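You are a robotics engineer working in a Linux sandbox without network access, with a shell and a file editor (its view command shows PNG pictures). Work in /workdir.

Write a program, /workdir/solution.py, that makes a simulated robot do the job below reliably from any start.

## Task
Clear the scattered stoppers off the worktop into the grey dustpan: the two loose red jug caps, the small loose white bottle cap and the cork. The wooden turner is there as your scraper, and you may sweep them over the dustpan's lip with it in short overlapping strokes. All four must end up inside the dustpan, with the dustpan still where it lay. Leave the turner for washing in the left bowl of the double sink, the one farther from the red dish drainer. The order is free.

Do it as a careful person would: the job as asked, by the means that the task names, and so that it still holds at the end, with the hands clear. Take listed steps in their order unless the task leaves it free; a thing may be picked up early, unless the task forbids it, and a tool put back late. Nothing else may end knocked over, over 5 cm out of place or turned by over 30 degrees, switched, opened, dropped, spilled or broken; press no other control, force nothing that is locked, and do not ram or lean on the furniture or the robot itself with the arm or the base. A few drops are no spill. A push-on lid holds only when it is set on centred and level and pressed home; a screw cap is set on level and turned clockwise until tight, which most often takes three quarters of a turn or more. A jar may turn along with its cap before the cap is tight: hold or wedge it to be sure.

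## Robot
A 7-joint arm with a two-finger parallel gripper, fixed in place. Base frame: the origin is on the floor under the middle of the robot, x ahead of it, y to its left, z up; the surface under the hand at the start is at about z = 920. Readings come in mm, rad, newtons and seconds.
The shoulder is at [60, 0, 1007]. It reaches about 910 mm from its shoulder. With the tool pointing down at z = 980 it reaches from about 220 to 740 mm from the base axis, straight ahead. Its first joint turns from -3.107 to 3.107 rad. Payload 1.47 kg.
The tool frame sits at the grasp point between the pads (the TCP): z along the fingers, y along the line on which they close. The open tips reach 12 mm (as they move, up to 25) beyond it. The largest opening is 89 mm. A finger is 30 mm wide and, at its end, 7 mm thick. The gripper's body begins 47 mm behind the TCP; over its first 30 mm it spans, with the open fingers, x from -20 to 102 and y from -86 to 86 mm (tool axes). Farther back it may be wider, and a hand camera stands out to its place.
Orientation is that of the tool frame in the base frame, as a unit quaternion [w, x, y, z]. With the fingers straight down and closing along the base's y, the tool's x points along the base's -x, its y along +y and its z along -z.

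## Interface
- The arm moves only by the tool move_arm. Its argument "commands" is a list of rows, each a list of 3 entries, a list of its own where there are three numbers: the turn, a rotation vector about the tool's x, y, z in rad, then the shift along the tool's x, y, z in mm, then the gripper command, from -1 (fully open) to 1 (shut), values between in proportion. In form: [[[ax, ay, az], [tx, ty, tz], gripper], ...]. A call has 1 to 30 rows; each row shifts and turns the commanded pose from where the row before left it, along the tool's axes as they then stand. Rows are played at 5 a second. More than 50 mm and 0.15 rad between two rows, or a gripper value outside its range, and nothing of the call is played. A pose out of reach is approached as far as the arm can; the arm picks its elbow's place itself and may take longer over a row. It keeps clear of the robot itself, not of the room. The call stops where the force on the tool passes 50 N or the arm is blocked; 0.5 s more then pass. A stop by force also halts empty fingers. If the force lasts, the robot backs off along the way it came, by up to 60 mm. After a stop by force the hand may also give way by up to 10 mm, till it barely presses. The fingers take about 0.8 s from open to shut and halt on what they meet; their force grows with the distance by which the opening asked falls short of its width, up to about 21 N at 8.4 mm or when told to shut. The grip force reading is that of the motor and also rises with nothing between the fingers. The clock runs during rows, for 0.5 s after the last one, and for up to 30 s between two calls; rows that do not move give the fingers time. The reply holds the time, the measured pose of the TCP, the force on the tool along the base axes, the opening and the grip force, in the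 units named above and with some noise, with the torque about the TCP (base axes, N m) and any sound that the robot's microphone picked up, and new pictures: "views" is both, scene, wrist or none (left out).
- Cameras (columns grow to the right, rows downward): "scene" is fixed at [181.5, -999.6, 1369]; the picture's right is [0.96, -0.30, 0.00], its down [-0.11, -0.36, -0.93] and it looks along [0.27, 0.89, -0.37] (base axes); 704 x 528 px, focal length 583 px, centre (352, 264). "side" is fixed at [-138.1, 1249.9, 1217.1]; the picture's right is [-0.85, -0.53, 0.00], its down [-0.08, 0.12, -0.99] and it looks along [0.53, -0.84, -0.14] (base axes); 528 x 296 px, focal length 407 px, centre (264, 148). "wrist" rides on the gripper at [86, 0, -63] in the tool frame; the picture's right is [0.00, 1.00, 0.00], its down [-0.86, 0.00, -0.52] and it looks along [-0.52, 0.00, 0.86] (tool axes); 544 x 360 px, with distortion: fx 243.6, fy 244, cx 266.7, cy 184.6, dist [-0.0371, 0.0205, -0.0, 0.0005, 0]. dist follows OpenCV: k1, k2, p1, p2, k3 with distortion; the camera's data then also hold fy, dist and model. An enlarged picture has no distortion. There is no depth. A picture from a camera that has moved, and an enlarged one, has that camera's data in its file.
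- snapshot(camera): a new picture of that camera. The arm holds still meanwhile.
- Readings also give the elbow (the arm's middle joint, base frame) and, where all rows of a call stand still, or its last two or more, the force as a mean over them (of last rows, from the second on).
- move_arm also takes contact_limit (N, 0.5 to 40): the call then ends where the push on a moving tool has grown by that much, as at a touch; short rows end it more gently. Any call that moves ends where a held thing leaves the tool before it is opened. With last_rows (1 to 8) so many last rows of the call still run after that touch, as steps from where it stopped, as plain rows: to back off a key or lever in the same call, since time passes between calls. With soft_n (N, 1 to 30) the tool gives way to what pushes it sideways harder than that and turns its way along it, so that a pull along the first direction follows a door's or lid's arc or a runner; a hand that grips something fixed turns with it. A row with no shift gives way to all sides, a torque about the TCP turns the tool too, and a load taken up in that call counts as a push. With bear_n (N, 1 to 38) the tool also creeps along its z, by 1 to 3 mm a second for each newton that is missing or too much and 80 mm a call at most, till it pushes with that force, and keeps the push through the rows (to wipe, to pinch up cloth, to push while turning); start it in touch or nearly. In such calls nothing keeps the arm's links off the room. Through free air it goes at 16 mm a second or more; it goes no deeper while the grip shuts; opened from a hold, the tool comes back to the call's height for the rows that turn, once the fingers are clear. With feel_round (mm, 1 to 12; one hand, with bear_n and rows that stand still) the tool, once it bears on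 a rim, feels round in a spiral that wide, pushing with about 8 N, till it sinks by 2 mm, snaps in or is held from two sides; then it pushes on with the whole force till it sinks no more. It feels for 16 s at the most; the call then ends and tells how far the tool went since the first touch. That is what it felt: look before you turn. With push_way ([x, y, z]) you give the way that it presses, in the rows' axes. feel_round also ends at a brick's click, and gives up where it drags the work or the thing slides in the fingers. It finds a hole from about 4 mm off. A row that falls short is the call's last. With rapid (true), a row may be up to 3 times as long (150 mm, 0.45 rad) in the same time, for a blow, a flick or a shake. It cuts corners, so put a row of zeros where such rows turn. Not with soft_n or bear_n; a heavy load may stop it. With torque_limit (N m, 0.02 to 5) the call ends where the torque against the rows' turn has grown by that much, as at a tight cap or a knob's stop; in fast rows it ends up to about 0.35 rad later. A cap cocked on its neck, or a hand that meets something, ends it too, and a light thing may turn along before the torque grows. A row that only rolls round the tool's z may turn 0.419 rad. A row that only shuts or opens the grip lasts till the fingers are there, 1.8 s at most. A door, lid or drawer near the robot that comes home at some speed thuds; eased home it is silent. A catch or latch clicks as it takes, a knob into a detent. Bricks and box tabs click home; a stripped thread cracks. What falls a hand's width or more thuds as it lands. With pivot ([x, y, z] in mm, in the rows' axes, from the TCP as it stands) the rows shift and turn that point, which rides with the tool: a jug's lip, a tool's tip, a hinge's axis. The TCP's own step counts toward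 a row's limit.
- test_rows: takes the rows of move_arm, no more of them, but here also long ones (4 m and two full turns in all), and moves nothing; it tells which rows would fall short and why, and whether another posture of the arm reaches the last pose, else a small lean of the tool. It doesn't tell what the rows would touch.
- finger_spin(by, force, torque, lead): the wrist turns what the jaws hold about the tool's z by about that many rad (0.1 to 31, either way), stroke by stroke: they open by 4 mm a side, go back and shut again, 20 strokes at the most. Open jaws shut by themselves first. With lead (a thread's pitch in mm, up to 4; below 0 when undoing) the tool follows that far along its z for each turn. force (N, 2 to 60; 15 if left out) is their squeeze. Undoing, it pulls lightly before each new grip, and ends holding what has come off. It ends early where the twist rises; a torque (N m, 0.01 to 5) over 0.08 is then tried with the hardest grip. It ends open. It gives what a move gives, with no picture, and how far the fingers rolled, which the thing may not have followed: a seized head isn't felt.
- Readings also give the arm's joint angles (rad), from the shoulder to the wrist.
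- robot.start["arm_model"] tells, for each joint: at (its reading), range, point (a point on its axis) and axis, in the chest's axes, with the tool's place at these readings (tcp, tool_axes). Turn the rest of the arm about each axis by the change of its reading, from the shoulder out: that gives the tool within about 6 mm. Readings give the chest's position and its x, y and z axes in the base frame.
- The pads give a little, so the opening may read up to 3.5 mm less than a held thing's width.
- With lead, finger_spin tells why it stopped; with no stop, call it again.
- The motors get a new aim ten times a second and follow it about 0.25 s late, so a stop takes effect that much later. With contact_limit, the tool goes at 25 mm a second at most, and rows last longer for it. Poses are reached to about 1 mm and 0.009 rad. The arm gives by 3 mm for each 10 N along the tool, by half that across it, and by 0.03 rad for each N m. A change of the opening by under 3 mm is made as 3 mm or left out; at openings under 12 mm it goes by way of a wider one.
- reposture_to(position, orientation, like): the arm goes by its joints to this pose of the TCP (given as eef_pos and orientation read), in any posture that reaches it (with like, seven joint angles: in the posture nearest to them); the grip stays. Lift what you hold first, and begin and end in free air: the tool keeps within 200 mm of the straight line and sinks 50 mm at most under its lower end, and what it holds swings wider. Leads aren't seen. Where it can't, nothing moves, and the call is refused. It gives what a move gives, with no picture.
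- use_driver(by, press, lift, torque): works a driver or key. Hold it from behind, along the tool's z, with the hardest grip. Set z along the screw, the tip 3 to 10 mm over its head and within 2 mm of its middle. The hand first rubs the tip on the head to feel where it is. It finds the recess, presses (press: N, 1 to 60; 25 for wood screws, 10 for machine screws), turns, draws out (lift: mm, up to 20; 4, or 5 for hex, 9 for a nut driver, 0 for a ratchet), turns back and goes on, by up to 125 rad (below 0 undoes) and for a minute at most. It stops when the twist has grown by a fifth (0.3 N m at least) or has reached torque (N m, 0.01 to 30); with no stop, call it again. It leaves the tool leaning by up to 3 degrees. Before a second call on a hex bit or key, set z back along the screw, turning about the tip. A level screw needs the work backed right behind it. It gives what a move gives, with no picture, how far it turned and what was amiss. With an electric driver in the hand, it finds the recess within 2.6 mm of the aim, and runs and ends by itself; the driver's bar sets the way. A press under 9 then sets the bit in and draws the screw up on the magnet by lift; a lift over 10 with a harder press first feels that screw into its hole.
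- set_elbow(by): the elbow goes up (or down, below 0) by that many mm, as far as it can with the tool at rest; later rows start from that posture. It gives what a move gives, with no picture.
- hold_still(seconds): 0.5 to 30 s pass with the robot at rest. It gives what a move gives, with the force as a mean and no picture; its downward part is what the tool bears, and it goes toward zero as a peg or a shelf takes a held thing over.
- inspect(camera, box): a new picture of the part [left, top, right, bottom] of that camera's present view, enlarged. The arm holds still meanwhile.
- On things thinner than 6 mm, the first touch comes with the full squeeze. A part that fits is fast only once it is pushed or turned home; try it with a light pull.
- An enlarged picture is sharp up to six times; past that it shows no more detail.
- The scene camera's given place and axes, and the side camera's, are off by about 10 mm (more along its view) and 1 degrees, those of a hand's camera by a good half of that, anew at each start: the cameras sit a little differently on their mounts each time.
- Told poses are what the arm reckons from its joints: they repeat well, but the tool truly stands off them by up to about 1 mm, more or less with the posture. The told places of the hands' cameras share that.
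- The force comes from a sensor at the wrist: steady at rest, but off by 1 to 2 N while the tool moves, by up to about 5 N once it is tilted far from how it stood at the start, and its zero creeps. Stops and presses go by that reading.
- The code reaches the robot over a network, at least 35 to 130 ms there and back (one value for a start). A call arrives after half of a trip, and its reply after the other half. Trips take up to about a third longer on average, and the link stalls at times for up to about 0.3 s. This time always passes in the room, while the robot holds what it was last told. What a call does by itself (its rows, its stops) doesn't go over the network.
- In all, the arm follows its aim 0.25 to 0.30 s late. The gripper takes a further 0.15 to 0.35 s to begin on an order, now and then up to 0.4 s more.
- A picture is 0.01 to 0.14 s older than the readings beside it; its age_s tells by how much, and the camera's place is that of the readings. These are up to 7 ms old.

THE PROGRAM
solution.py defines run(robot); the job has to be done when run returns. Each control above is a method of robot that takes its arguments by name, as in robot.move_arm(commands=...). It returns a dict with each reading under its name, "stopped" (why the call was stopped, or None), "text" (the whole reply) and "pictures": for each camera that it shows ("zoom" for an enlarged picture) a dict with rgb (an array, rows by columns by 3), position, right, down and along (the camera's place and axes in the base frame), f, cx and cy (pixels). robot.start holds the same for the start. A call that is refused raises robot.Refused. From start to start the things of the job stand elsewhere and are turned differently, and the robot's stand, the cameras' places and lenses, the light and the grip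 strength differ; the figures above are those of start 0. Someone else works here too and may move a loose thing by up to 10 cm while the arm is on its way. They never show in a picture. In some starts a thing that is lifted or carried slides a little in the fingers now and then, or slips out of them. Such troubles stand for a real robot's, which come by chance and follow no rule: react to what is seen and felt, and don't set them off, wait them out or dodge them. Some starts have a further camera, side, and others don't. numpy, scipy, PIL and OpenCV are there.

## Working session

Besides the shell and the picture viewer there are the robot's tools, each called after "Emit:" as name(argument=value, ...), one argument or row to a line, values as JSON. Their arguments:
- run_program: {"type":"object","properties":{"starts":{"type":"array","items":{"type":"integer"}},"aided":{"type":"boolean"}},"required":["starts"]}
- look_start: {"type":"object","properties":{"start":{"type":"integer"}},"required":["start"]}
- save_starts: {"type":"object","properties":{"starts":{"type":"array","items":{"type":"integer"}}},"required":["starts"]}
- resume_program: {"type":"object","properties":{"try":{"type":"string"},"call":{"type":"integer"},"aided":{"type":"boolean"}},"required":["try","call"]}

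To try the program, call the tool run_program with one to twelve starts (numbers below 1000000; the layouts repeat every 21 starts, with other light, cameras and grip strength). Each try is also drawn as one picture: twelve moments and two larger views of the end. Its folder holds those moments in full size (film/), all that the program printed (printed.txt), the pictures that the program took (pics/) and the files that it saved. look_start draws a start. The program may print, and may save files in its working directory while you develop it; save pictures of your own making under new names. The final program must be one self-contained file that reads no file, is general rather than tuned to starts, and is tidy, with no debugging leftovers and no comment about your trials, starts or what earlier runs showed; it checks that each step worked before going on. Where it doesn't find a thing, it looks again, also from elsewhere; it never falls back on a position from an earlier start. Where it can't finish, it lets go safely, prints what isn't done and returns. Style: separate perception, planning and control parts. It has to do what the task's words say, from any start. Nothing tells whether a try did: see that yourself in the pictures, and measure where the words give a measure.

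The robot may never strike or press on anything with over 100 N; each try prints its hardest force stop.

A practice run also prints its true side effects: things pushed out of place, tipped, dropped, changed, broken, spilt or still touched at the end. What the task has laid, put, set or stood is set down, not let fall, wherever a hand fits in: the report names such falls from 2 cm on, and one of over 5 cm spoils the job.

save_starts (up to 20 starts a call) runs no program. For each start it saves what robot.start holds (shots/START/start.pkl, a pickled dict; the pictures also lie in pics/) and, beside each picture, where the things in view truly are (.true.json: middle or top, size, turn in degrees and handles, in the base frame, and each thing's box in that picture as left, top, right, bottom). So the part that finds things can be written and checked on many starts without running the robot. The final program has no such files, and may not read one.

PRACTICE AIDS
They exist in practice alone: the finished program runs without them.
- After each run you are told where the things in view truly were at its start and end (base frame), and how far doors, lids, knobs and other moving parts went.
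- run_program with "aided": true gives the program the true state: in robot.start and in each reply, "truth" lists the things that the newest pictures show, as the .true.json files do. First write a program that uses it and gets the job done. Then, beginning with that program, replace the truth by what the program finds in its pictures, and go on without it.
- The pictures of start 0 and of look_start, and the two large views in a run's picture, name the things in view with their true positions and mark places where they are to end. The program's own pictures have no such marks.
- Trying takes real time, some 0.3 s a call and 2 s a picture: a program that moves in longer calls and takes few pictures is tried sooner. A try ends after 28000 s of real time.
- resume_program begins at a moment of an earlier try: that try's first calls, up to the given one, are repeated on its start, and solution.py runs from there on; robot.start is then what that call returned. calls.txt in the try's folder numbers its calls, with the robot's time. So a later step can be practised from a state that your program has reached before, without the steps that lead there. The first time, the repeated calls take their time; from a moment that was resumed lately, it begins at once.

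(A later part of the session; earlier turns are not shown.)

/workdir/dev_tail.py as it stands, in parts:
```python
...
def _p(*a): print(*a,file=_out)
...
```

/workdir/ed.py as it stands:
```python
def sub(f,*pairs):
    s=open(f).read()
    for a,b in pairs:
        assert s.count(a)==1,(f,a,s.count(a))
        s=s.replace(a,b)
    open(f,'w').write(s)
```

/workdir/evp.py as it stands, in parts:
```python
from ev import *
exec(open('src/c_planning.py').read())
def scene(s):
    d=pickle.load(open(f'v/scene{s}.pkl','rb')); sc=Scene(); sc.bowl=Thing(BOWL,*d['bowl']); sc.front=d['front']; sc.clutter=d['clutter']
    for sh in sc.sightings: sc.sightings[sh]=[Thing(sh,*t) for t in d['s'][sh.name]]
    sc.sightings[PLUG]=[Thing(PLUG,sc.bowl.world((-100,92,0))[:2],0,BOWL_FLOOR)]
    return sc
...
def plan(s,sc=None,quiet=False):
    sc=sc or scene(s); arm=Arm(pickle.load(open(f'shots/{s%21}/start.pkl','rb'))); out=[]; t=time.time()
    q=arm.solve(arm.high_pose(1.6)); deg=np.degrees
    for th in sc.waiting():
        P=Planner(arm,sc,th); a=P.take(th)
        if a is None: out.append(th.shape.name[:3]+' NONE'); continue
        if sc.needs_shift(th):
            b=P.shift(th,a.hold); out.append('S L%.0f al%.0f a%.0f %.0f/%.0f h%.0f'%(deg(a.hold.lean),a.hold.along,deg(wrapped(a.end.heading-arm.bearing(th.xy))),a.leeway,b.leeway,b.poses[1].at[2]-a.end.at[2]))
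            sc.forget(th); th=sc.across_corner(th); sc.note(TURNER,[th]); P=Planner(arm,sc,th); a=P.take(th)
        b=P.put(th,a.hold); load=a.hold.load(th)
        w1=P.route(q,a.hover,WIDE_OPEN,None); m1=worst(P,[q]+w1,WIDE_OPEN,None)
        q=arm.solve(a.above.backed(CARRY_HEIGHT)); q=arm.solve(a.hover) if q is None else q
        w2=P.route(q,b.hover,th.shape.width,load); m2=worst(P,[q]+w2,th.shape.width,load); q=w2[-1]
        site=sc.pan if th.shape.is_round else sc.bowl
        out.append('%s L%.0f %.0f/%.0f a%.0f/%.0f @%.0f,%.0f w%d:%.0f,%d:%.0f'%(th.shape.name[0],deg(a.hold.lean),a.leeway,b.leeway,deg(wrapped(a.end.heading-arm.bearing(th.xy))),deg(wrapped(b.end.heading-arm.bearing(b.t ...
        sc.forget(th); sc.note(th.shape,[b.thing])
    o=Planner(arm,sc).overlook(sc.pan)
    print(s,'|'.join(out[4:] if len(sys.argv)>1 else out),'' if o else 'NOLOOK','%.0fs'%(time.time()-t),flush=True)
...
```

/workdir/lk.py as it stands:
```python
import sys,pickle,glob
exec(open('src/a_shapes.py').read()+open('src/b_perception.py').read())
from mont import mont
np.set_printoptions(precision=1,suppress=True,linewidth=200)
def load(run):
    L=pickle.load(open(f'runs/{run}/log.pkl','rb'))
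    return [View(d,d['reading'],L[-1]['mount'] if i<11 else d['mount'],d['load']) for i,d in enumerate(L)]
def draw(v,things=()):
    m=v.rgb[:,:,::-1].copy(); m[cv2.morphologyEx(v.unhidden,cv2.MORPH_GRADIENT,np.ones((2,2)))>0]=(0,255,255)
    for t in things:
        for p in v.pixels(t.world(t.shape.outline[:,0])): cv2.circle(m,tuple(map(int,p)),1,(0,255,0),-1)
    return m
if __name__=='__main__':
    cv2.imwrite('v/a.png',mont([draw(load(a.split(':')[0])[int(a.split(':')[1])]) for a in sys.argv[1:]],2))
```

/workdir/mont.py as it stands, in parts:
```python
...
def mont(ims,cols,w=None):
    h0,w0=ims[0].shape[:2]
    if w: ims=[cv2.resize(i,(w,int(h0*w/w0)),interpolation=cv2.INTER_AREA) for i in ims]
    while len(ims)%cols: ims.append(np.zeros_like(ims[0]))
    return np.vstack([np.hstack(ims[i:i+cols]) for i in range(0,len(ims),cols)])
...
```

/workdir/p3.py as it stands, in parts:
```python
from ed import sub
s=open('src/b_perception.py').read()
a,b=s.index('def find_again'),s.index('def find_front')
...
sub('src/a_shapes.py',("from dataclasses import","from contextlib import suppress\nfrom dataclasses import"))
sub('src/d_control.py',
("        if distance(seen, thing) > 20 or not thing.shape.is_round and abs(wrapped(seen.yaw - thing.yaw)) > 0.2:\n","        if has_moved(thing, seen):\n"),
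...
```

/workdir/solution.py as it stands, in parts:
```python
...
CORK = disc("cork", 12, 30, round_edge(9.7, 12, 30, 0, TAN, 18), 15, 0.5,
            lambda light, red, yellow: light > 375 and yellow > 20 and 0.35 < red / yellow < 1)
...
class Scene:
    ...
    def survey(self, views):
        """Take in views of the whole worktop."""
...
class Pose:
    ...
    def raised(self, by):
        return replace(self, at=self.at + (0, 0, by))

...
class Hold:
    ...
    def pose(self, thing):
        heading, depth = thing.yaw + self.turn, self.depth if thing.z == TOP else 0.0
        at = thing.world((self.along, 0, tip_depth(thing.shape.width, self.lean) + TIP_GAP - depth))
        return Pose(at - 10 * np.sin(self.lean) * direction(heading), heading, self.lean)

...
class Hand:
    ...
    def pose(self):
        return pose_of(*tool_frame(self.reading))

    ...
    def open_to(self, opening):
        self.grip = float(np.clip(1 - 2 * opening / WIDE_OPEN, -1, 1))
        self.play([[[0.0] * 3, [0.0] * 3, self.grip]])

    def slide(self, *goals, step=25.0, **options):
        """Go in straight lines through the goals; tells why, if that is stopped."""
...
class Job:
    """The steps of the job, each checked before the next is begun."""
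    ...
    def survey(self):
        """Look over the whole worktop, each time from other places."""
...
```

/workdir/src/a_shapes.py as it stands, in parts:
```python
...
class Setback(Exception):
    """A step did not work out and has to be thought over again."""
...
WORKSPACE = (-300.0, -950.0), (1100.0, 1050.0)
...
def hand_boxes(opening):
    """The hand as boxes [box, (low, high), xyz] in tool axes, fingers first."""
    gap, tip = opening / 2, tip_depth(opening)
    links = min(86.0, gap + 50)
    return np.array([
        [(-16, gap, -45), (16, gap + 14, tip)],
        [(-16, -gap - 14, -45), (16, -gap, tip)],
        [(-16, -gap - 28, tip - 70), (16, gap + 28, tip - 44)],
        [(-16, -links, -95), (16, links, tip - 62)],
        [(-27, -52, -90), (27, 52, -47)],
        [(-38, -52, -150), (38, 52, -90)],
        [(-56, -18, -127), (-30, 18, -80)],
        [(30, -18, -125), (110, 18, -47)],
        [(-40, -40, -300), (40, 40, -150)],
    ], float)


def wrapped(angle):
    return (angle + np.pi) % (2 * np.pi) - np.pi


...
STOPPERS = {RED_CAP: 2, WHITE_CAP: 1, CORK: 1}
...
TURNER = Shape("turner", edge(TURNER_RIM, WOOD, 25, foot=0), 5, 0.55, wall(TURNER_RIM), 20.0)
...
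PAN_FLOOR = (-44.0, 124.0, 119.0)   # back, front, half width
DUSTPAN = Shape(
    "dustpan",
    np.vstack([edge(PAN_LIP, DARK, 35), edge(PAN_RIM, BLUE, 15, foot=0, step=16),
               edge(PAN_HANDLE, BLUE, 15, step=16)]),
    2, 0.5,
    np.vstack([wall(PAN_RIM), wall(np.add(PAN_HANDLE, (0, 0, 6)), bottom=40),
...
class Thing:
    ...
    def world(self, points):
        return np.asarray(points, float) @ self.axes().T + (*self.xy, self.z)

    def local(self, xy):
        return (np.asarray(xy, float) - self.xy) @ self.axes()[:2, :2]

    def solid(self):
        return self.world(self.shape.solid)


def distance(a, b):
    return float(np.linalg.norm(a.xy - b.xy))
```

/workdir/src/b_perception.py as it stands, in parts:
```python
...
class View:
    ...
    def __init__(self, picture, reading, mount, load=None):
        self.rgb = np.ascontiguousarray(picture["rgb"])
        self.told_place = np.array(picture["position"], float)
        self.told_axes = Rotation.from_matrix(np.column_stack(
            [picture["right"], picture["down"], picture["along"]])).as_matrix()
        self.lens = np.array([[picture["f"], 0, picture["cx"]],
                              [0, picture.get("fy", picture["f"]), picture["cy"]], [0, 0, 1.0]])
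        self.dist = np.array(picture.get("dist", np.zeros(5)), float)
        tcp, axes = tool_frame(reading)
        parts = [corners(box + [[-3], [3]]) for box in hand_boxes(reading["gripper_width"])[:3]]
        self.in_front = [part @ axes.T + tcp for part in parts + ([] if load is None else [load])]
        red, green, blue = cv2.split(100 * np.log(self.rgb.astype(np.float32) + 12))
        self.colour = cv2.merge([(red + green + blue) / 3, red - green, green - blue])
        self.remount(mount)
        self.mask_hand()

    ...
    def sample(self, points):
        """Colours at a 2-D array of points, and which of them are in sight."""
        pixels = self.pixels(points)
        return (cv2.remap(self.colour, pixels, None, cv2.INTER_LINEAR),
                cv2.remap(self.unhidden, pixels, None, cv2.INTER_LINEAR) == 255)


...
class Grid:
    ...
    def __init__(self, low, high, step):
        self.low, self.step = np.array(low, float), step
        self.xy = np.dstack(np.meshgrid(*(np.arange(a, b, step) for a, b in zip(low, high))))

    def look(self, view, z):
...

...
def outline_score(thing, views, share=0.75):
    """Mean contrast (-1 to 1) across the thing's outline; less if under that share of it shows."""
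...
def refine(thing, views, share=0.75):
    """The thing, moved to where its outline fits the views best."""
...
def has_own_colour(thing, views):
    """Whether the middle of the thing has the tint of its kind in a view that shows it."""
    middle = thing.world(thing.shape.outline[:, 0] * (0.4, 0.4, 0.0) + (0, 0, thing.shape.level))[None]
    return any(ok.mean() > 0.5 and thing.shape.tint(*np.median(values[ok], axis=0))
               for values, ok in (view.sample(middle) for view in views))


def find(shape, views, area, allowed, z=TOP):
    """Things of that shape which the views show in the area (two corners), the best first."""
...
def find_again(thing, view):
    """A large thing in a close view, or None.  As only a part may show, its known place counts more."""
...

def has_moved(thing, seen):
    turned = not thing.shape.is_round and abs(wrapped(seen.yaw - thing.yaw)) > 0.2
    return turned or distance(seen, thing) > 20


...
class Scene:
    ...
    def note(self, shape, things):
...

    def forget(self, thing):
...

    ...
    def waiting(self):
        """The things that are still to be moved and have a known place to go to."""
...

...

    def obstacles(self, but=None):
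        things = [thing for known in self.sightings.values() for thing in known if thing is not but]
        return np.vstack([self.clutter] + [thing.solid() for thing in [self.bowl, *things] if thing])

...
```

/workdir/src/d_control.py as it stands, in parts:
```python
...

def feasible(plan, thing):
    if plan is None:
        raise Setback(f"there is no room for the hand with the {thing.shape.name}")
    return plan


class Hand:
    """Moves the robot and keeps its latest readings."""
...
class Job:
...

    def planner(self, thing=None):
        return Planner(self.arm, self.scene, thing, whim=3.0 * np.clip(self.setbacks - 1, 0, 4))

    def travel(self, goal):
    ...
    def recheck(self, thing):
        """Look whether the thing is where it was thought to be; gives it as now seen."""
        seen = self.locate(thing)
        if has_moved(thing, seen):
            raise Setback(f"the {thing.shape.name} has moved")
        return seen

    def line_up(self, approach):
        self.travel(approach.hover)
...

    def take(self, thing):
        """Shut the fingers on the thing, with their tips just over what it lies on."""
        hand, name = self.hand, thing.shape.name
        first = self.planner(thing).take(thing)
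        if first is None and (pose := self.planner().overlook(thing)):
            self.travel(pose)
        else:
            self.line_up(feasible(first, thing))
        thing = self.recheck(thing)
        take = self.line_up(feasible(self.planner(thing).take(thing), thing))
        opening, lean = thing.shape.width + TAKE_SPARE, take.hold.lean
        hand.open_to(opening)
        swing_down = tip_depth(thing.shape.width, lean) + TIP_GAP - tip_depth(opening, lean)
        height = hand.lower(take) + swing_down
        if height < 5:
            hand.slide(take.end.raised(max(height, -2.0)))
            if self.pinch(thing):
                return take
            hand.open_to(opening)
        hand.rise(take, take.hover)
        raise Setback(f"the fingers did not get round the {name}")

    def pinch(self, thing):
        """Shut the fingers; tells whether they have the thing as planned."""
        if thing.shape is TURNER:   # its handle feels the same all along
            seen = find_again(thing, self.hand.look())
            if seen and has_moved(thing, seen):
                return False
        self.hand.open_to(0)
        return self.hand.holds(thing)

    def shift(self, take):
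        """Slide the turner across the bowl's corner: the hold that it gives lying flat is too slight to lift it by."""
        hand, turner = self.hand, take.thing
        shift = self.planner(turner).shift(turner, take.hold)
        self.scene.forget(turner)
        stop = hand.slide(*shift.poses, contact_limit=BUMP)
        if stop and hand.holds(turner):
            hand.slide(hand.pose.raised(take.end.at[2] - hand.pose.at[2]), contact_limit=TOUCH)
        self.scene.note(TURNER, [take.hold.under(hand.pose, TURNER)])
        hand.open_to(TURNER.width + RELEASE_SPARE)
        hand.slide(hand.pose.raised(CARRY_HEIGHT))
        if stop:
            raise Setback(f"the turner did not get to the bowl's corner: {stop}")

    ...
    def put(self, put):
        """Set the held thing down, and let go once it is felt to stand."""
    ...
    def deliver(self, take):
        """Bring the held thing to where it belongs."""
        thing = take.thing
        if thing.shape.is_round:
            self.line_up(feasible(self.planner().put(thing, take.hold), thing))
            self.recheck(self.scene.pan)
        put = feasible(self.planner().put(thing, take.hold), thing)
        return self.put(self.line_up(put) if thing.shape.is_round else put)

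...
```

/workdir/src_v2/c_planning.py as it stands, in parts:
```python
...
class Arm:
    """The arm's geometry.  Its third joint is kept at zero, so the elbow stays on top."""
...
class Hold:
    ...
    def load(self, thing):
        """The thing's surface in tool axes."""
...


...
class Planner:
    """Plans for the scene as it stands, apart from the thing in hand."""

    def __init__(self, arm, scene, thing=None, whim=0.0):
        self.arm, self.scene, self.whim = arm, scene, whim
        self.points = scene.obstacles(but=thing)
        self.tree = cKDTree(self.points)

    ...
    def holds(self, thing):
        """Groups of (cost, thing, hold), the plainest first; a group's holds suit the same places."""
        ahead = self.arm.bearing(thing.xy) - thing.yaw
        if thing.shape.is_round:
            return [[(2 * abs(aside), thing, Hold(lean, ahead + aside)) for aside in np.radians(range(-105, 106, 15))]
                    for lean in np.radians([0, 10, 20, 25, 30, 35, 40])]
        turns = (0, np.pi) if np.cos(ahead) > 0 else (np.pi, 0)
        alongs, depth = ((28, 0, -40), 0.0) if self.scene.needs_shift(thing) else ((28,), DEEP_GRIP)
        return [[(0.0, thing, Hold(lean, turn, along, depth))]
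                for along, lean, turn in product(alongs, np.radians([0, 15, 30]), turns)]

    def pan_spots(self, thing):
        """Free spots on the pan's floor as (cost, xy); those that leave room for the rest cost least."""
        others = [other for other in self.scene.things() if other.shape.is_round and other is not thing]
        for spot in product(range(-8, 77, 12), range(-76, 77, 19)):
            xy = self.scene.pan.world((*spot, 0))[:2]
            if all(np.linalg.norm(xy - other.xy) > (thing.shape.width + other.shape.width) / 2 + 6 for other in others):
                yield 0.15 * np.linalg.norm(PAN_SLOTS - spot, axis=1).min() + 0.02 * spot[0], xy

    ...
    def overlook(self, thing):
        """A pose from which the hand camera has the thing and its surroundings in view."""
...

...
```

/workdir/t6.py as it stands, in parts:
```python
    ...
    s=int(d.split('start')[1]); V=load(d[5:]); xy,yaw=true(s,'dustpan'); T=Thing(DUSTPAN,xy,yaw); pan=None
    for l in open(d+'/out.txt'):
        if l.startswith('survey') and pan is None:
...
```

```bash
cd /workdir && export OMP_NUM_THREADS=1 && cat > p4.py <<'EOF'
from ed import sub
sub('src/b_perception.py',
('''    def obstacles(self, but=None):
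        things = [thing for known in self.sightings.values() for thing in known if thing is not but]
''','''    def obstacles(self, but, ignored):
        """Points on all that is to be kept clear of, but for one thing and some shapes."""
        things = [thing for shape, known in self.sightings.items() if shape not in ignored
                  for thing in known if thing is not but]
'''))
sub('src/c_planning.py',
('''    def __init__(self, arm, scene, thing=None, whim=0.0):
        self.arm, self.scene, self.whim = arm, scene, whim
        self.points = scene.obstacles(but=thing)
''','''    def __init__(self, arm, scene, thing=None, whim=0.0, ignored=()):
        self.arm, self.scene, self.whim = arm, scene, whim
        self.points = scene.obstacles(thing, ignored)
'''),
("np.radians([0, 10, 20, 25, 30, 35, 40])","np.radians([0, 10, 20, 25, 30, 35, 40, 45, 50])"),
("range(-8, 77, 12), range(-76, 77, 19)","range(-8, 89, 12), range(-76, 77, 19)"))
sub('src/d_control.py',
('''def feasible(plan, thing):
    if plan is None:
        raise Setback(f"there is no room for the hand with the {thing.shape.name}")
    return plan


''',''),
('''    def planner(self, thing=None):
        return Planner(self.arm, self.scene, thing, whim=3.0 * np.clip(self.setbacks - 1, 0, 4))
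''','''    def planner(self, thing=None, ignored=()):
        """After setbacks it makes its choices with some whim, so as not to repeat them."""
        return Planner(self.arm, self.scene, thing, 3.0 * np.clip(self.setbacks - 1, 0, 4), ignored)

    def plan(self, step, thing, *details):
        """Plan a step with the thing; where there is no other room, the hand may brush stoppers."""
        for ignored in ((), STOPPERS):
            if plan := step(self.planner(thing, ignored), thing, *details):
                return plan
        raise Setback(f"there is no room for the hand with the {thing.shape.name}")
'''),
('''        first = self.planner(thing).take(thing)
        if first is None and (pose := self.planner().overlook(thing)):
            self.travel(pose)
        else:
            self.line_up(feasible(first, thing))
        thing = self.recheck(thing)
        take = self.line_up(feasible(self.planner(thing).take(thing), thing))
''','''        first = self.planner(thing).take(thing)
        if pose := first.hover if first else self.planner().overlook(thing):
            self.travel(pose)
        thing = self.recheck(thing)
        take = self.line_up(self.plan(Planner.take, thing))
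'''),
("        shift = self.planner(turner).shift(turner, take.hold)\n","        shift = self.plan(Planner.shift, turner, take.hold)\n"),
("            self.line_up(feasible(self.planner().put(thing, take.hold), thing))\n","            self.line_up(self.plan(Planner.put, thing, take.hold))\n"),
("        put = feasible(self.planner().put(thing, take.hold), thing)\n","        put = self.plan(Planner.put, thing, take.hold)\n"))
EOF
python p4.py; cat > t9.py <<'EOF'
from evp import *
rng=np.random.default_rng(int(sys.argv[1]))
for n in range(int(sys.argv[2])):
    s=int(rng.choice([32,36,32,36,24,38,41,27,22,26])); sc=scene(s); arm=Arm(pickle.load(open(f'shots/{s%21}/start.pkl','rb')))
    for sh in STOPPERS: sc.sightings[sh]=sc.sightings[sh][:STOPPERS[sh]]
    p0=sc.pan
    while True:
        pan=Thing(DUSTPAN,p0.xy+rng.uniform(-35,35,2),rng.uniform(-np.pi,np.pi))
        if cKDTree(sc.obstacles(p0,())[:,:2]).query(pan.solid()[:,:2])[0].min()>15: break
    sc.sightings[DUSTPAN]=[pan]; out=[]; t=time.time(); slip=rng.random()<.5
    for k,th in enumerate([t for t in sc.waiting() if t.shape.is_round]):
        for ig in ((),STOPPERS):
            P=Planner(arm,sc,th,0,ig); a=P.take(th)
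            if a: break
        if a is None: out.append('NONE'); continue
        b=P.put(th,a.hold); out.append('%s%s L%.0f %.0f/%.0f @%.0f,%.0f'%('CROWD ' if ig else '',th.shape.name[0],np.degrees(a.hold.lean),a.leeway,b.leeway,*pan.local(b.thing.xy)))
        if slip and k==0: b.thing.xy+=rng.uniform(-20,20,2)
        sc.forget(th); sc.note(th.shape,[b.thing])
    sh=pan.local(arm.shoulder[:2])
    print(s%21,'r%.0f b%.0f'%(np.hypot(*sh),np.degrees(np.arctan2(sh[1],sh[0]))),' | '.join(out),'' if Planner(arm,sc).overlook(pan) else 'NOLOOK','%.0fs'%(time.time()-t),flush=True)
EOF
timeout 550 python t9.py 0 50
```

```text
1 r702 b89 r L0 16/16 @52,38 | r L10 16/13 @52,-19 | w L25 16/15 @52,-76 | c L0 16/11 @4,57  4s
20 r755 b104 r L10 16/16 @64,57 | r L20 16/14 @52,-0 | w L35 16/16 @64,-57 | c L45 16/8 @4,-19  3s
17 r771 b60 r L0 16/15 @76,76 | r L10 16/15 @76,19 | w L20 16/14 @64,-38 | c L25 16/16 @4,57  1s
5 r723 b-17 r L0 16/16 @64,-38 | r L0 16/16 @76,38 | w L10 16/16 @16,-38 | c L10 16/16 @28,57  0s
11 r797 b-128 r L25 16/15 @64,-57 | r L45 16/15 @76,19 | w L25 16/6 @16,-57 | c L30 16/6 @28,-0  4s
20 r761 b133 r L20 16/15 @52,38 | r L35 16/13 @64,-38 | w L10 16/6 @28,76 | c L30 16/7 @16,-19  5s
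6 r787 b-99 r L10 16/14 @40,-76 | r L25 16/16 @88,-19 | w L40 16/16 @64,38 | c L25 16/10 @16,-19  3s
15 r758 b-113 r L10 16/14 @40,-57 | r L20 16/13 @76,-19 | w L35 16/16 @64,38 | c L40 16/12 @16,0  3s
6 r755 b-139 r L20 16/16 @52,-38 | r L40 16/16 @76,38 | w L20 16/15 @16,-38 | c L30 16/8 @16,38  4s
15 r798 b75 r L10 16/15 @40,76 | r L20 16/14 @76,19 | w L35 16/14 @64,-38 | c L45 16/9 @76,-76  5s
1 r703 b-50 r L0 16/16 @64,-38 | r L0 16/16 @88,19 | w L10 16/16 @28,38 | c L10 16/13 @4,-57  1s
6 r784 b17 r L10 16/16 @64,38 | r L10 16/16 @88,-57 | w L20 16/14 @16,57 | c L20 16/13 @28,-57  1s
11 r759 b37 r L0 16/16 @88,38 | r L10 16/16 @88,-38 | w L20 16/16 @16,57 | c L10 16/12 @88,76  2s
15 r779 b97 r L10 16/14 @40,76 | r L20 16/12 @64,19 | w L40 16/16 @64,-57 | c L20 16/7 @88,76  5s
11 r803 b178 r L30 16/6 @16,-57 | r L35 16/6 @28,38 | CROWD w L35 16/5 @40,-19 | CROWD c L25 16/4 @4,-0  6s
3 r730 b118 r L10 16/16 @64,57 | r L20 16/12 @64,-19 | w L10 16/12 @4,57 | c L35 16/14 @64,-76  3s
15 r799 b105 r L20 16/16 @64,57 | r L40 16/16 @88,-19 | w L20 16/6 @28,76 | c L50 16/4 @52,-76  4s
15 r743 b103 r L10 16/15 @52,38 | r L25 16/16 @64,-38 | w L40 16/8 @88,-76 | c L0 16/6 @28,76  4s
15 r752 b167 r L20 16/13 @16,38 | r L25 16/12 @40,-38 | w L30 16/13 @76,38 | c L40 16/11 @88,-38  4s
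1 r737 b-65 r L0 16/16 @64,-57 | r L10 16/16 @88,19 | w L10 16/13 @4,-57 | c L20 16/16 @28,38  2s
20 r743 b-4 r L0 16/16 @76,-38 | r L0 16/16 @88,57 | w L10 16/16 @28,38 | c L10 16/16 @28,-57  1s
11 r755 b-174 r L20 16/13 @16,38 | r L25 16/14 @40,-38 | w L35 16/15 @76,38 | c L40 16/12 @88,-38  3s
11 r805 b-117 r L25 16/16 @64,-57 | r L45 16/16 @88,19 | w L20 16/6 @28,-57 | c L30 16/4 @28,-0  4s
11 r766 b48 r L0 16/16 @88,57 | r L10 16/16 @64,19 | w L20 16/16 @64,-38 | c L20 16/16 @16,57  1s
1 r755 b-109 r L10 16/15 @52,-57 | r L25 16/15 @64,19 | w L45 16/16 @64,76 | c L30 16/7 @4,-19  3s
17 r772 b-119 r L20 16/16 @64,-38 | r L35 16/16 @88,19 | w L50 16/9 @64,76 | c L50 16/11 @16,0  5s
11 r806 b-139 r L35 16/16 @64,-38 | r L30 16/6 @16,-57 | w L45 16/5 @76,19 | CROWD c L35 16/9 @88,-76  5s
17 r730 b-135 r L10 16/13 @40,-57 | r L20 16/14 @64,-0 | w L35 16/16 @76,57 | c L25 16/7 @28,57  4s
15 r742 b-139 r L20 16/16 @64,-38 | r L35 16/16 @76,38 | w L20 16/15 @28,-38 | c L20 16/8 @28,-76  4s
11 r764 b-10 r L0 16/14 @88,-57 | r L10 16/16 @64,38 | w L10 16/16 @40,-38 | c L20 16/15 @16,57  1s
3 r748 b-86 r L0 16/13 @40,-76 | r L10 16/16 @88,-38 | w L20 16/16 @64,19 | c L25 16/15 @4,-19  2s
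5 r721 b-33 r L0 16/16 @64,-38 | r L0 16/16 @88,19 | w L10 16/14 @16,-57 | c L10 16/16 @28,38  1s
6 r798 b157 r L30 16/10 @40,38 | r L45 16/6 @64,-19 | w L45 16/5 @88,57 | c L30 16/3 @16,-19  6s
15 r798 b-177 r L30 16/6 @16,57 | r L30 16/5 @16,-57 | w L40 16/6 @64,-38 | c L40 16/5 @52,19  5s
5 r735 b-163 r L20 16/16 @52,-38 | r L35 16/16 @64,57 | w L10 16/9 @4,-57 | c L20 16/9 @16,38  4s
11 r790 b-60 r L10 16/16 @76,-38 | r L20 16/13 @16,-38 | w L20 16/14 @76,19 | c L30 16/14 @52,57  1s
6 r805 b-116 r L25 16/16 @64,-57 | r L45 16/13 @76,19 | w L20 16/8 @28,-57 | c L30 16/6 @28,-0  4s
17 r760 b-57 r L0 16/16 @88,-57 | r L10 16/15 @40,-19 | w L20 16/15 @64,38 | c L30 16/15 @16,57  1s
17 r763 b26 r L0 16/16 @88,38 | r L10 16/16 @76,-38 | w L10 16/15 @28,38 | c L20 16/14 @16,-57  1s
15 r765 b74 r L10 16/16 @52,38 | r L20 16/12 @52,-19 | w L35 16/12 @88,-57 | c L10 16/8 @28,76  4s
11 r783 b-159 r L30 16/13 @52,-38 | r L45 16/11 @76,19 | w L20 16/9 @4,-38 | c L30 16/8 @16,38  5s
11 r809 b-35 r L10 16/16 @88,-38 | r L20 16/16 @76,38 | w L20 16/16 @28,-38 | c L35 16/16 @16,57  1s
20 r723 b122 r L10 16/16 @52,38 | r L25 16/16 @64,-38 | w L10 16/12 @4,38 | c L10 16/9 @52,76  5s
20 r729 b-26 r L0 16/16 @64,-38 | r L0 16/16 @88,19 | w L10 16/14 @16,-57 | c L10 16/16 @28,38  1s
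11 r806 b13 r L10 16/16 @76,57 | r L20 16/16 @64,-38 | w L25 16/14 @4,57 | c L30 16/16 @16,-57  1s
15 r792 b-122 r L20 16/13 @52,-57 | r L35 16/16 @76,0 | w L50 16/8 @64,57 | c L30 16/4 @16,-19  4s
3 r708 b-123 r L0 16/14 @40,-76 | r L20 16/15 @64,38 | w L20 16/10 @16,19 | c L20 16/9 @88,-38  4s
5 r716 b137 r L10 16/16 @28,38 | r L20 16/14 @88,38 | w L25 16/16 @64,-38 | c L40 16/12 @88,-76  3s
5 r743 b13 r L0 16/16 @76,38 | r L0 16/16 @88,-38 | w L10 16/16 @16,38 | c L10 16/16 @40,-57  1s
6 r765 b90 r L10 16/16 @64,57 | r L20 16/16 @88,-0 | w L25 16/12 @16,19 | c L30 16/12 @40,-38  2s
```

```bash
cd /workdir && export OMP_NUM_THREADS=1 && cat > p5.py <<'EOF'
from ed import sub
sub('src/c_planning.py',
("        for spot in product(range(-8, 89, 12), range(-76, 77, 19)):\n",
 "        front = PAN_FLOOR[1] - 20 - thing.shape.width / 2\n        for spot in product(np.arange(-8, front + 1, 12), range(-76, 77, 19)):\n"))
EOF
python p5.py; cat > t10.py <<'EOF'
from lk import *
import re
V=load('024_start57')[34:45]; pan=Thing(DUSTPAN,np.array([-11.,765]),np.radians(36))
middle = pan.world(pan.shape.outline[:, 0] * (0.4, 0.4, 0.0) + (0, 0, pan.shape.level))[None]
for v in V:
    values,ok=v.sample(middle)
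    if ok.mean()>.5: print(np.median(values[ok],axis=0))
print(refine(pan,V).score,[ (f.xy,f.score) for f in find(DUSTPAN,V,WORKSPACE,lambda t:True)])
# in-hand check: pretend that the turner was expected elsewhere along its axis
for d in sorted(glob.glob('runs/024_*')):
    V=load(d[5:]); L=[l for l in open(d+'/out.txt') if l.startswith('  again') and 'tur' in l]
    for l in (L[1],L[3]):
        m=re.match(r'  again #(\d+) tur\((-?\d+),(-?\d+),(-?\d+)',l); T=Thing(TURNER,np.array([float(m[2]),float(m[3])]),np.radians(float(m[4]))); o=[]
        for x in (-100,-70,-45,-28,0,28,45,70,100):
            E=replace(T,xy=T.world((x,0,0))[:2]); r=find_again(E,V[int(m[1])]); o.append('%d:%s'%(x,'None' if r is None else '%s%.0f'%('M' if has_moved(E,r) else '-',distance(r,T))))
        print(d[9:],m[1],*o)
EOF
python t10.py
```

```text
[447.5  15.1  -1.7]
[428.7  15.5  -1.8]
[413.1  99.5  -2. ]
0.8473709912624079 []
start46 26 -100:None -70:None -45:-29 -28:-28 0:-0 28:-28 45:-45 70:None 100:None
start46 28 -100:None -70:None -45:None -28:-28 0:-0 28:None 45:None 70:None 100:None
start48 24 -100:None -70:None -45:None -28:M1 0:-0 28:None 45:None 70:None 100:None
start48 26 -100:None -70:M3 -45:-34 -28:M7 0:-0 28:None 45:None 70:None 100:None
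start50 24 -100:None -70:-70 -45:-45 -28:-28 0:-0 28:-28 45:-45 70:-70 100:-100
start50 26 -100:None -70:-70 -45:-45 -28:-28 0:-0 28:-28 45:-45 70:-70 100:-100
start53 24 -100:None -70:M1 -45:-28 -28:-28 0:-0 28:None 45:None 70:None 100:None
start53 26 -100:None -70:M2 -45:None -28:-28 0:-0 28:None 45:None 70:None 100:None
start57 24 -100:None -70:M3 -45:M2 -28:M3 0:-0 28:None 45:None 70:None 100:None
start57 29 -100:None -70:-70 -45:-45 -28:-28 0:-0 28:-28 45:-45 70:-70 100:-100
start58 25 -100:M1 -70:M2 -45:M2 -28:M2 0:-0 28:M2 45:M3 70:M2 100:M2
start58 27 -100:None -70:None -45:-34 -28:-28 0:-0 28:None 45:None 70:None 100:None
start60 24 -100:None -70:M1 -45:None -28:-28 0:-0 28:None 45:None 70:-70 100:None
start60 26 -100:None -70:None -45:-26 -28:-28 0:-0 28:None 45:None 70:None 100:None
start62 24 -100:M2 -70:M2 -45:M2 -28:M2 0:-0 28:M2 45:M0 70:M2 100:M2
start62 26 -100:None -70:M4 -45:M2 -28:None 0:-0 28:None 45:None 70:None 100:None
```

```bash
cd /workdir && export OMP_NUM_THREADS=1 && cat > t11.py <<'EOF'
from lk import *
import re
ims=[]
for d in sorted(glob.glob('runs/024_*')):
    V=load(d[5:]); L=[l for l in open(d+'/out.txt') if l.startswith('  again') and 'tur' in l]
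    for l in (L[1],L[3]):
        m=re.match(r'  again #(\d+) tur\((-?\d+),(-?\d+),(-?\d+)',l); T=Thing(TURNER,np.array([float(m[2]),float(m[3])]),np.radians(float(m[4]))); v=V[int(m[1])]
        print(d[9:],m[1],*['%3.0f'%(100*outline_score(replace(T,xy=T.world((x,0,0))[:2]),[v],.1)) for x in range(-100,101,10)])
        if (d[-2:],m[1]) in (('50','24'),('57','29'),('46','26'),('53','26')): ims.append(draw(v,[T]))
cv2.imwrite('v/a.png',mont(ims,2))
EOF
python t11.py
```

```text
start46 26 -22 -17 -15   0  26  37  50  74  74  85  95  70  59  53  51  51  52  52  53  54  55
start46 28 -20  -8   1 -15  22  30  41  66  65  78  91  60  38  27  31  34  35  34  28  27  27
start48 24 -13 -11 -28 -11  18  23  35  44  54  72  83  64  55  53  52  53  53  52  51  51  52
start48 26 -22  -5  -2  -6  21  31  46  51  67  78  84  59  51  44  40  40  35  38  31  32  33
start50 24  27  52  61  65  69  75  80  83  86  90  89  78  85  85  85  85  85  85  86  78  79
start50 26  34  54  67  83  90  92  92  92  93  93  92  93  93  94  93  93  93  92  92  79  80
start53 24 -23 -18 -15  -8  20  41  51  74  73  85  92  67  60  52  53  55  54  54  54  54  55
start53 26  -5  -7  -7  -7  23  33  41  65  64  72  76  48  33  25  27  25  28  27  30  32  34
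start57 24 -11 -16 -15  -5  17  26  50  56  73  85  94  69  58  53  47  49  48  51  47  48  48
start57 29  33  60  70  85  96  96  97  97  98  98  99  99  98  98  98  98  98  98  98  81  78
start58 25  -2 -14 -17   5  33  41  51  70  66  76  86  64  55  49  50  57  58  59  60  60  59
start58 27 -18  -5   1 -12  18  25  47  72  66  73  90  67  49  38  32  34  35  36  34  30  29
start60 24 -20 -13 -20 -10  24  39  51  72  70  84  93  68  56  52  53  54  56  55  55  55  55
start60 26 -13  -7  -1 -11  19  28  42  66  63  75  82  52  36  28  30  28  31  32  34  36  37
start62 24 -27 -19 -14  -1  35  42  52  59  74  84  94  71  59  55  48  51  52  51  53  53  53
start62 26 -28  -3  -2 -10  22  31  46  51  69  81  86  60  48  41  36  38  38  38  37  36  33
```

View /workdir/v/a.png

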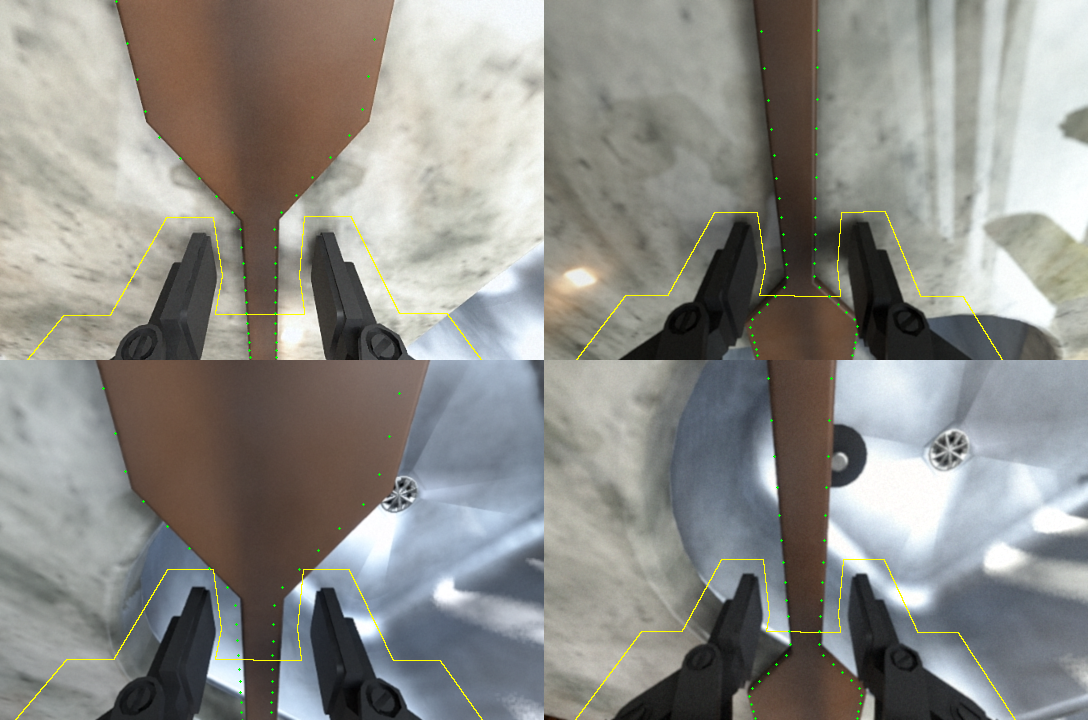

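```bash
cd /workdir && export OMP_NUM_THREADS=1 && cat > p6.py <<'EOF'
from ed import sub
sub('src/a_shapes.py',
("        [(-16, -gap - 28, tip - 70), (16, gap + 28, tip - 44)],\n",
 "        [(-16, gap, tip - 70), (16, gap + 28, tip - 44)],\n        [(-16, -gap - 28, tip - 70), (16, -gap, tip - 44)],\n"),
("in tool axes, fingers first.","in tool axes; the first four are the fingers."))
sub('src/b_perception.py',
('hand_boxes(reading["gripper_width"])[:3]','hand_boxes(reading["gripper_width"])[:4]'),
("    middle = thing.world(thing.shape.outline[:, 0] * (0.4, 0.4, 0.0) + (0, 0, thing.shape.level))[None]\n",
 "    middle = thing.world(thing.shape.solid * (0.4, 0.4, 0.0) + (0, 0, thing.shape.level))[None]\n"),
('''def has_moved(thing, seen):
    turned = not thing.shape.is_round and abs(wrapped(seen.yaw - thing.yaw)) > 0.2
    return turned or distance(seen, thing) > 20
''','''def has_slid(turner, view):
    """Whether the turner fits the view better at some other place along its length."""
    offsets = np.arange(-120, 121, 5)
    moved = (replace(turner, xy=turner.world((x, 0, 0))[:2]) for x in offsets)
    scores = np.array([outline_score(thing, [view], share=0.1) for thing in moved])
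    return scores.max() > scores[np.abs(offsets) <= 10].max() + 0.07
'''))
sub('src/d_control.py',
("        if has_moved(thing, seen):\n            raise","        turned = not thing.shape.is_round and abs(wrapped(seen.yaw - thing.yaw)) > 0.2\n        if turned or distance(seen, thing) > 20:\n            raise"),
('''        if thing.shape is TURNER:   # its handle feels the same all along
            seen = find_again(thing, self.hand.look())
            if seen and has_moved(thing, seen):
                return False
''','''        if thing.shape is TURNER and has_slid(thing, self.hand.look()):
            return False    # its handle would feel the same at the wrong place
'''))
EOF
python p6.py; cat > t11.py <<'EOF'
from lk import *
import re
ims=[]
for d in sorted(glob.glob('runs/024_*')):
    V=load(d[5:]); L=[l for l in open(d+'/out.txt') if l.startswith('  again') and 'tur' in l]
    for l in (L[1],L[3]):
        m=re.match(r'  again #(\d+) tur\((-?\d+),(-?\d+),(-?\d+)',l); T=Thing(TURNER,np.array([float(m[2]),float(m[3])]),np.radians(float(m[4]))); v=V[int(m[1])]
        at=lambda x: replace(T,xy=T.world((x,0,0))[:2])
        print(d[9:],m[1],*['%3.0f'%(100*outline_score(at(x),[v],.1)) for x in range(-100,101,10)],''.join('M' if has_slid(at(x),v) else '-' for x in range(-100,101,10)))
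        if (d[-2:],m[1]) in (('50','24'),('57','29')): ims.append(draw(v,[T]))
V=load('024_start57'); ims+=[draw(V[3]),draw(V[18])]
cv2.imwrite('v/a.png',mont(ims,2))
V=V[34:45]; print([ (f.xy,f.score) for f in find(DUSTPAN,V,WORKSPACE,lambda t:True)])
EOF
python t11.py; sed -n 40,80p ev.py
```

```text
start46 26  39  41  41  46  55  59  65  83  81  89  96  78  71  66  65  66  67  67  67  66  61 MMMMMMMMM---MMMMMMMMM
start46 28 -20 -13  25  12  41  53  62  77  76  85  93  72  56  49  54  56  56  56  53  52  52 MMMMMMMMM---MMMMMMMMM
start48 24  53  50  38  40  48  46  53  59  66  78  86  73  65  64  64  64  64  63  62  57  56 MMMMMMMMM---MMMMMMMMM
start48 26 -19  -1  40  25  48  58  65  66  78  85  89  71  65  61  59  59  58  60  55  56  56 MMMMMMMM----MMMMMMMMM
start50 24  27  42  45  49  52  53  63  64  67  89  88  71  68  64  60  55  54  55  55  50  51 MMMMMMMM----MMMMMMMMM
start50 26  17  46  48  63  68  65  92  92  93  93  90  61  59  57  56  52  59  57  57  48  47 MMMMM-------MMMMMMMMM
start53 24  43  45  41  45  56  62  66  82  80  89  93  76  71  66  67  68  68  68  68  63  61 MMMMMMMM----MMMMMMMMM
start53 26  -4   9  22  15  41  51  56  70  69  73  76  57  46  41  42  41  46  45  47  48  50 MMMMMM------MMMMMMMMM
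start57 24  58  58  52  53  61  65  71  74  84  90  95  81  75  72  69  70  66  67  63  60  58 MMMMMMMM----MMMMMMMMM
start57 29  15  48  46  66  70  68  73  86  98  95  98  73  64  59  51  50  49  49  54  48  44 MMMMMMM-----MMMMMMMMM
start58 25  39  34  31  37  45  50  57  71  69  77  86  70  64  60  61  67  68  68  69  65  61 MMMMMMMMM---MMMMMMMMM
start58 27 -18  -5  15  14  35  49  61  80  75  81  92  76  62  54  52  55  56  57  55  53  52 MMMMMMMMM---MMMMMMMMM
start60 24  49  52  46  49  59  61  67  82  80  89  94  78  70  67  68  69  70  69  65  62  60 MMMMMMMM----MMMMMMMMM
start60 26  -2  21  29  20  41  48  56  69  68  75  79  59  48  44  46  46  49  50  52  53  53 MMMMMMMM----MMMMMMMMM
start62 24  51  50  52  54  63  65  69  73  83  89  96  80  73  70  66  68  68  67  64  61  59 MMMMMMMM----MMMMMMMMM
start62 26 -17  31  48  29  52  60  67  66  79  87  90  73  65  60  58  59  59  60  58  59  57 MMMMMMMM----MMMMMMMMM
[(array([-11.5, 765.2]), np.float64(0.8473783797412072))]
    return bowl.world(np.dstack([X,Y,0*X]))[...,:2]
def on(mask,grid,xy):
    c=((xy-grid.low)/grid.step).astype(np.float32)
    return cv2.remap(mask.astype(np.uint8),c,None,0)>0
def study(s):
    S=views(s);G=truth(s)
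    t=time.time(); out=[]
    sc=Scene(); sc.survey(S); bowl=sc.bowl
    pickle.dump({'bowl':(bowl.xy,bowl.yaw),'front':sc.front,'clutter':sc.clutter,'s':{k.name:[(t.xy,t.yaw,t.z,t.score) for t in v] for k,v in sc.sightings.items()}},open(f'v/scene{s}.pkl','wb'))
    out.append('bowl '+report([bowl],G[BOWL]))
    G[PLUG]=[Thing(PLUG,G[BOWL][0].world((-100,92,0))[:2])]
    for sh,F in sc.sightings.items():
        out.append(sh.name[:3]+' '+report(F,G[sh]))
    print('%2d'%s,' | '.join(out),len(sc.clutter),'%.0fs'%(time.time()-t),flush=True)
    xy=counter_xy(bowl); m=mosaic(S,xy).astype(np.uint8).copy()
    for x,y in bowl.local(sc.clutter[::16,:2]): cv2.circle(m,(int((1300-y)/4),int((330-x)/4)),1,(0,0,255),-1)
    cv2.putText(m,str(s),(5,20),0,.7,(0,255,255),2)
    return m
if __name__=='__main__':
  from multiprocessing import Pool
  cv2.imwrite('v/a.png',mont(Pool(2).map(study,range(21,42),1),3))
```

View /workdir/v/a.png

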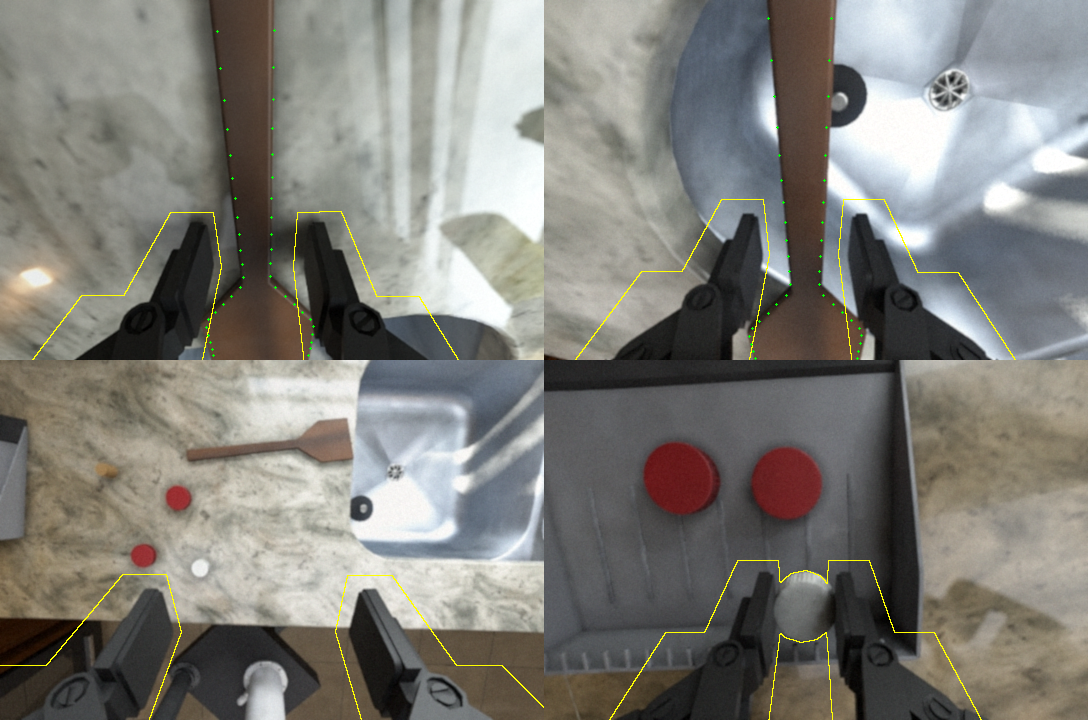

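```bash
cd /workdir && export OMP_NUM_THREADS=1 && mkdir -p v/old && mv v/mount*.npy v/old/ && timeout 570 python ev.py 2>&1 | grep -v '^cal' | sort -n; python - <<'EOF'
import numpy as np
np.set_printoptions(precision=1,suppress=True)
D=np.array([(np.load(f'v/mount{s}.npy')-np.load(f'v/old/mount{s}.npy'))*[1000,1000,1000,1,1,1] for s in range(21,42)])
print(np.abs(D).max(0))
EOF
```

```text
21 bowl 72/2/-0d | dus 87/2/1d | red 92/2 90/1 | whi 90/2 | cor 84/2 | tur 94/1/0d | sin 86/4 2384 13s
22 bowl 74/3/0d | dus 84/4/0d | red 97/2 97/2 | whi 97/2 | cor 85/3 | tur 93/3/-0d | sin 98/1 1920 13s
23 bowl 72/3/-0d | dus 84/2/-1d | red 89/2 85/3 | whi 92/3 | cor 83/3 | tur 92/2/0d | sin 84/3 2784 12s
24 bowl 85/1/-0d | dus 88/0/0d | red 91/1 90/1 | whi 96/1 | cor 90/1 | tur 91/1/-0d | sin 95/2 1712 13s
25 bowl 76/4/-0d | dus 86/3/1d | red 95/3 94/3 | whi 96/5 | cor 86/3 | tur 94/4/-0d | sin 94/6 2464 12s
26 bowl 79/1/0d | dus 81/3/-1d | red 93/2 90/2 | whi 93/3 | cor 84/3 | tur 91/3/-0d | sin 84/4 1696 13s
27 bowl 78/3/0d | dus 92/2/1d | red 96/2 95/2 | whi 95/2 | cor 84/3 | tur 90/2/-0d | sin 95/3 1888 12s
28 bowl 78/4/0d | dus 89/2/-0d | red 94/1 92/1 | whi 96/2 | cor 82/2 | tur 92/1/-0d | sin 90/4 1760 13s
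29 bowl 71/3/-0d | dus 66/3/-0d | red 91/3 88/2 | whi 90/2 | cor 73/3 | tur 89/3/-0d | sin 90/1 2336 12s
30 bowl 79/1/-0d | dus 80/4/-0d | red 94/1 90/1 | whi 92/1 | cor 93/2 F58 | tur 89/1/0d | sin 94/2 2592 12s
31 bowl 68/3/0d | dus 86/4/-0d | red 94/2 91/2 | whi 96/3 | cor 81/3 | tur 88/3/0d | sin 97/2 2320 12s
32 bowl 85/3/-0d | dus 81/1/-0d | red 88/1 88/2 | whi 93/1 | cor 86/2 | tur 90/1/-1d | sin 88/3 1648 12s
33 bowl 73/2/-1d | dus 86/2/-0d | red 96/1 90/1 | whi 96/2 | cor 86/2 | tur 90/3/-1d | sin 96/1 2896 11s
34 bowl 79/4/0d | dus 92/0/-0d | red 96/2 94/2 | whi 96/1 | cor 89/1 F56 | tur 92/1/0d | sin 92/1 2016 11s
35 bowl 80/4/-0d | dus 83/2/1d | red 96/2 94/1 | whi 97/1 | cor 87/2 | tur 95/2/-1d | sin 93/1 1968 11s
36 bowl 82/1/0d | dus 85/3/1d | red 94/2 93/2 | whi 95/3 | cor 86/2 | tur 92/2/0d | sin 92/4 1760 11s
37 bowl 79/5/0d | dus 84/2/-1d | red 94/2 92/2 | whi 95/1 F72 | cor 88/1 | tur 88/3/0d | sin 89/1 2128 12s
38 bowl 83/1/-0d | dus 72/2/-0d | red 92/0 91/1 | whi 96/1 | cor 89/1 | tur 95/0/0d | sin 95/3 2016 11s
39 bowl 74/3/-1d | dus 87/2/0d | red 96/2 94/1 | whi 96/1 | cor 84/2 | tur 95/2/0d | sin 95/1 2400 12s
40 bowl 77/1/-0d | dus 87/2/1d | red 89/1 83/1 | whi 92/1 | cor 84/2 F51 | tur 93/1/1d | sin 87/3 2400 12s
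41 bowl 83/1/-0d | dus 85/2/0d | red 89/2 83/2 | whi 94/3 | cor 77/2 | tur 92/2/-0d | sin 93/4 2064 11s
[0.5 0.2 0.1 0.2 0.1 0.2]
```

```bash
cd /workdir && export OMP_NUM_THREADS=1 && cat > dev_x2.py <<'EOF'

_run2=run
_work=Job.work
def _work2(job):
    job.survey(); hand=job.hand
    take=job.take(job.scene.sightings[CORK][0]); job.scene.forget(take.thing)
    up=hand.pose.raised(40); tilt=replace(up,lean=up.lean+np.radians(58 if up.lean<.1 else 50))
    hand.slide(up,tilt); hand.slide(tilt.raised(-60),step=3.,contact_limit=3.)
    hand.open_to(60); hand.slide(hand.pose.raised(60)); hand.slide(up.raised(40))
    _p('LAID'); job.scene.sightings[CORK]=[]; job.surveys=0; job.survey()
    _work(job)
Job.work=_work2
EOF
cat src/*.py dev_tail.py dev_x2.py > solution.py && python -c "import solution"; rm -f out.txt
```

```text
(no output)
```

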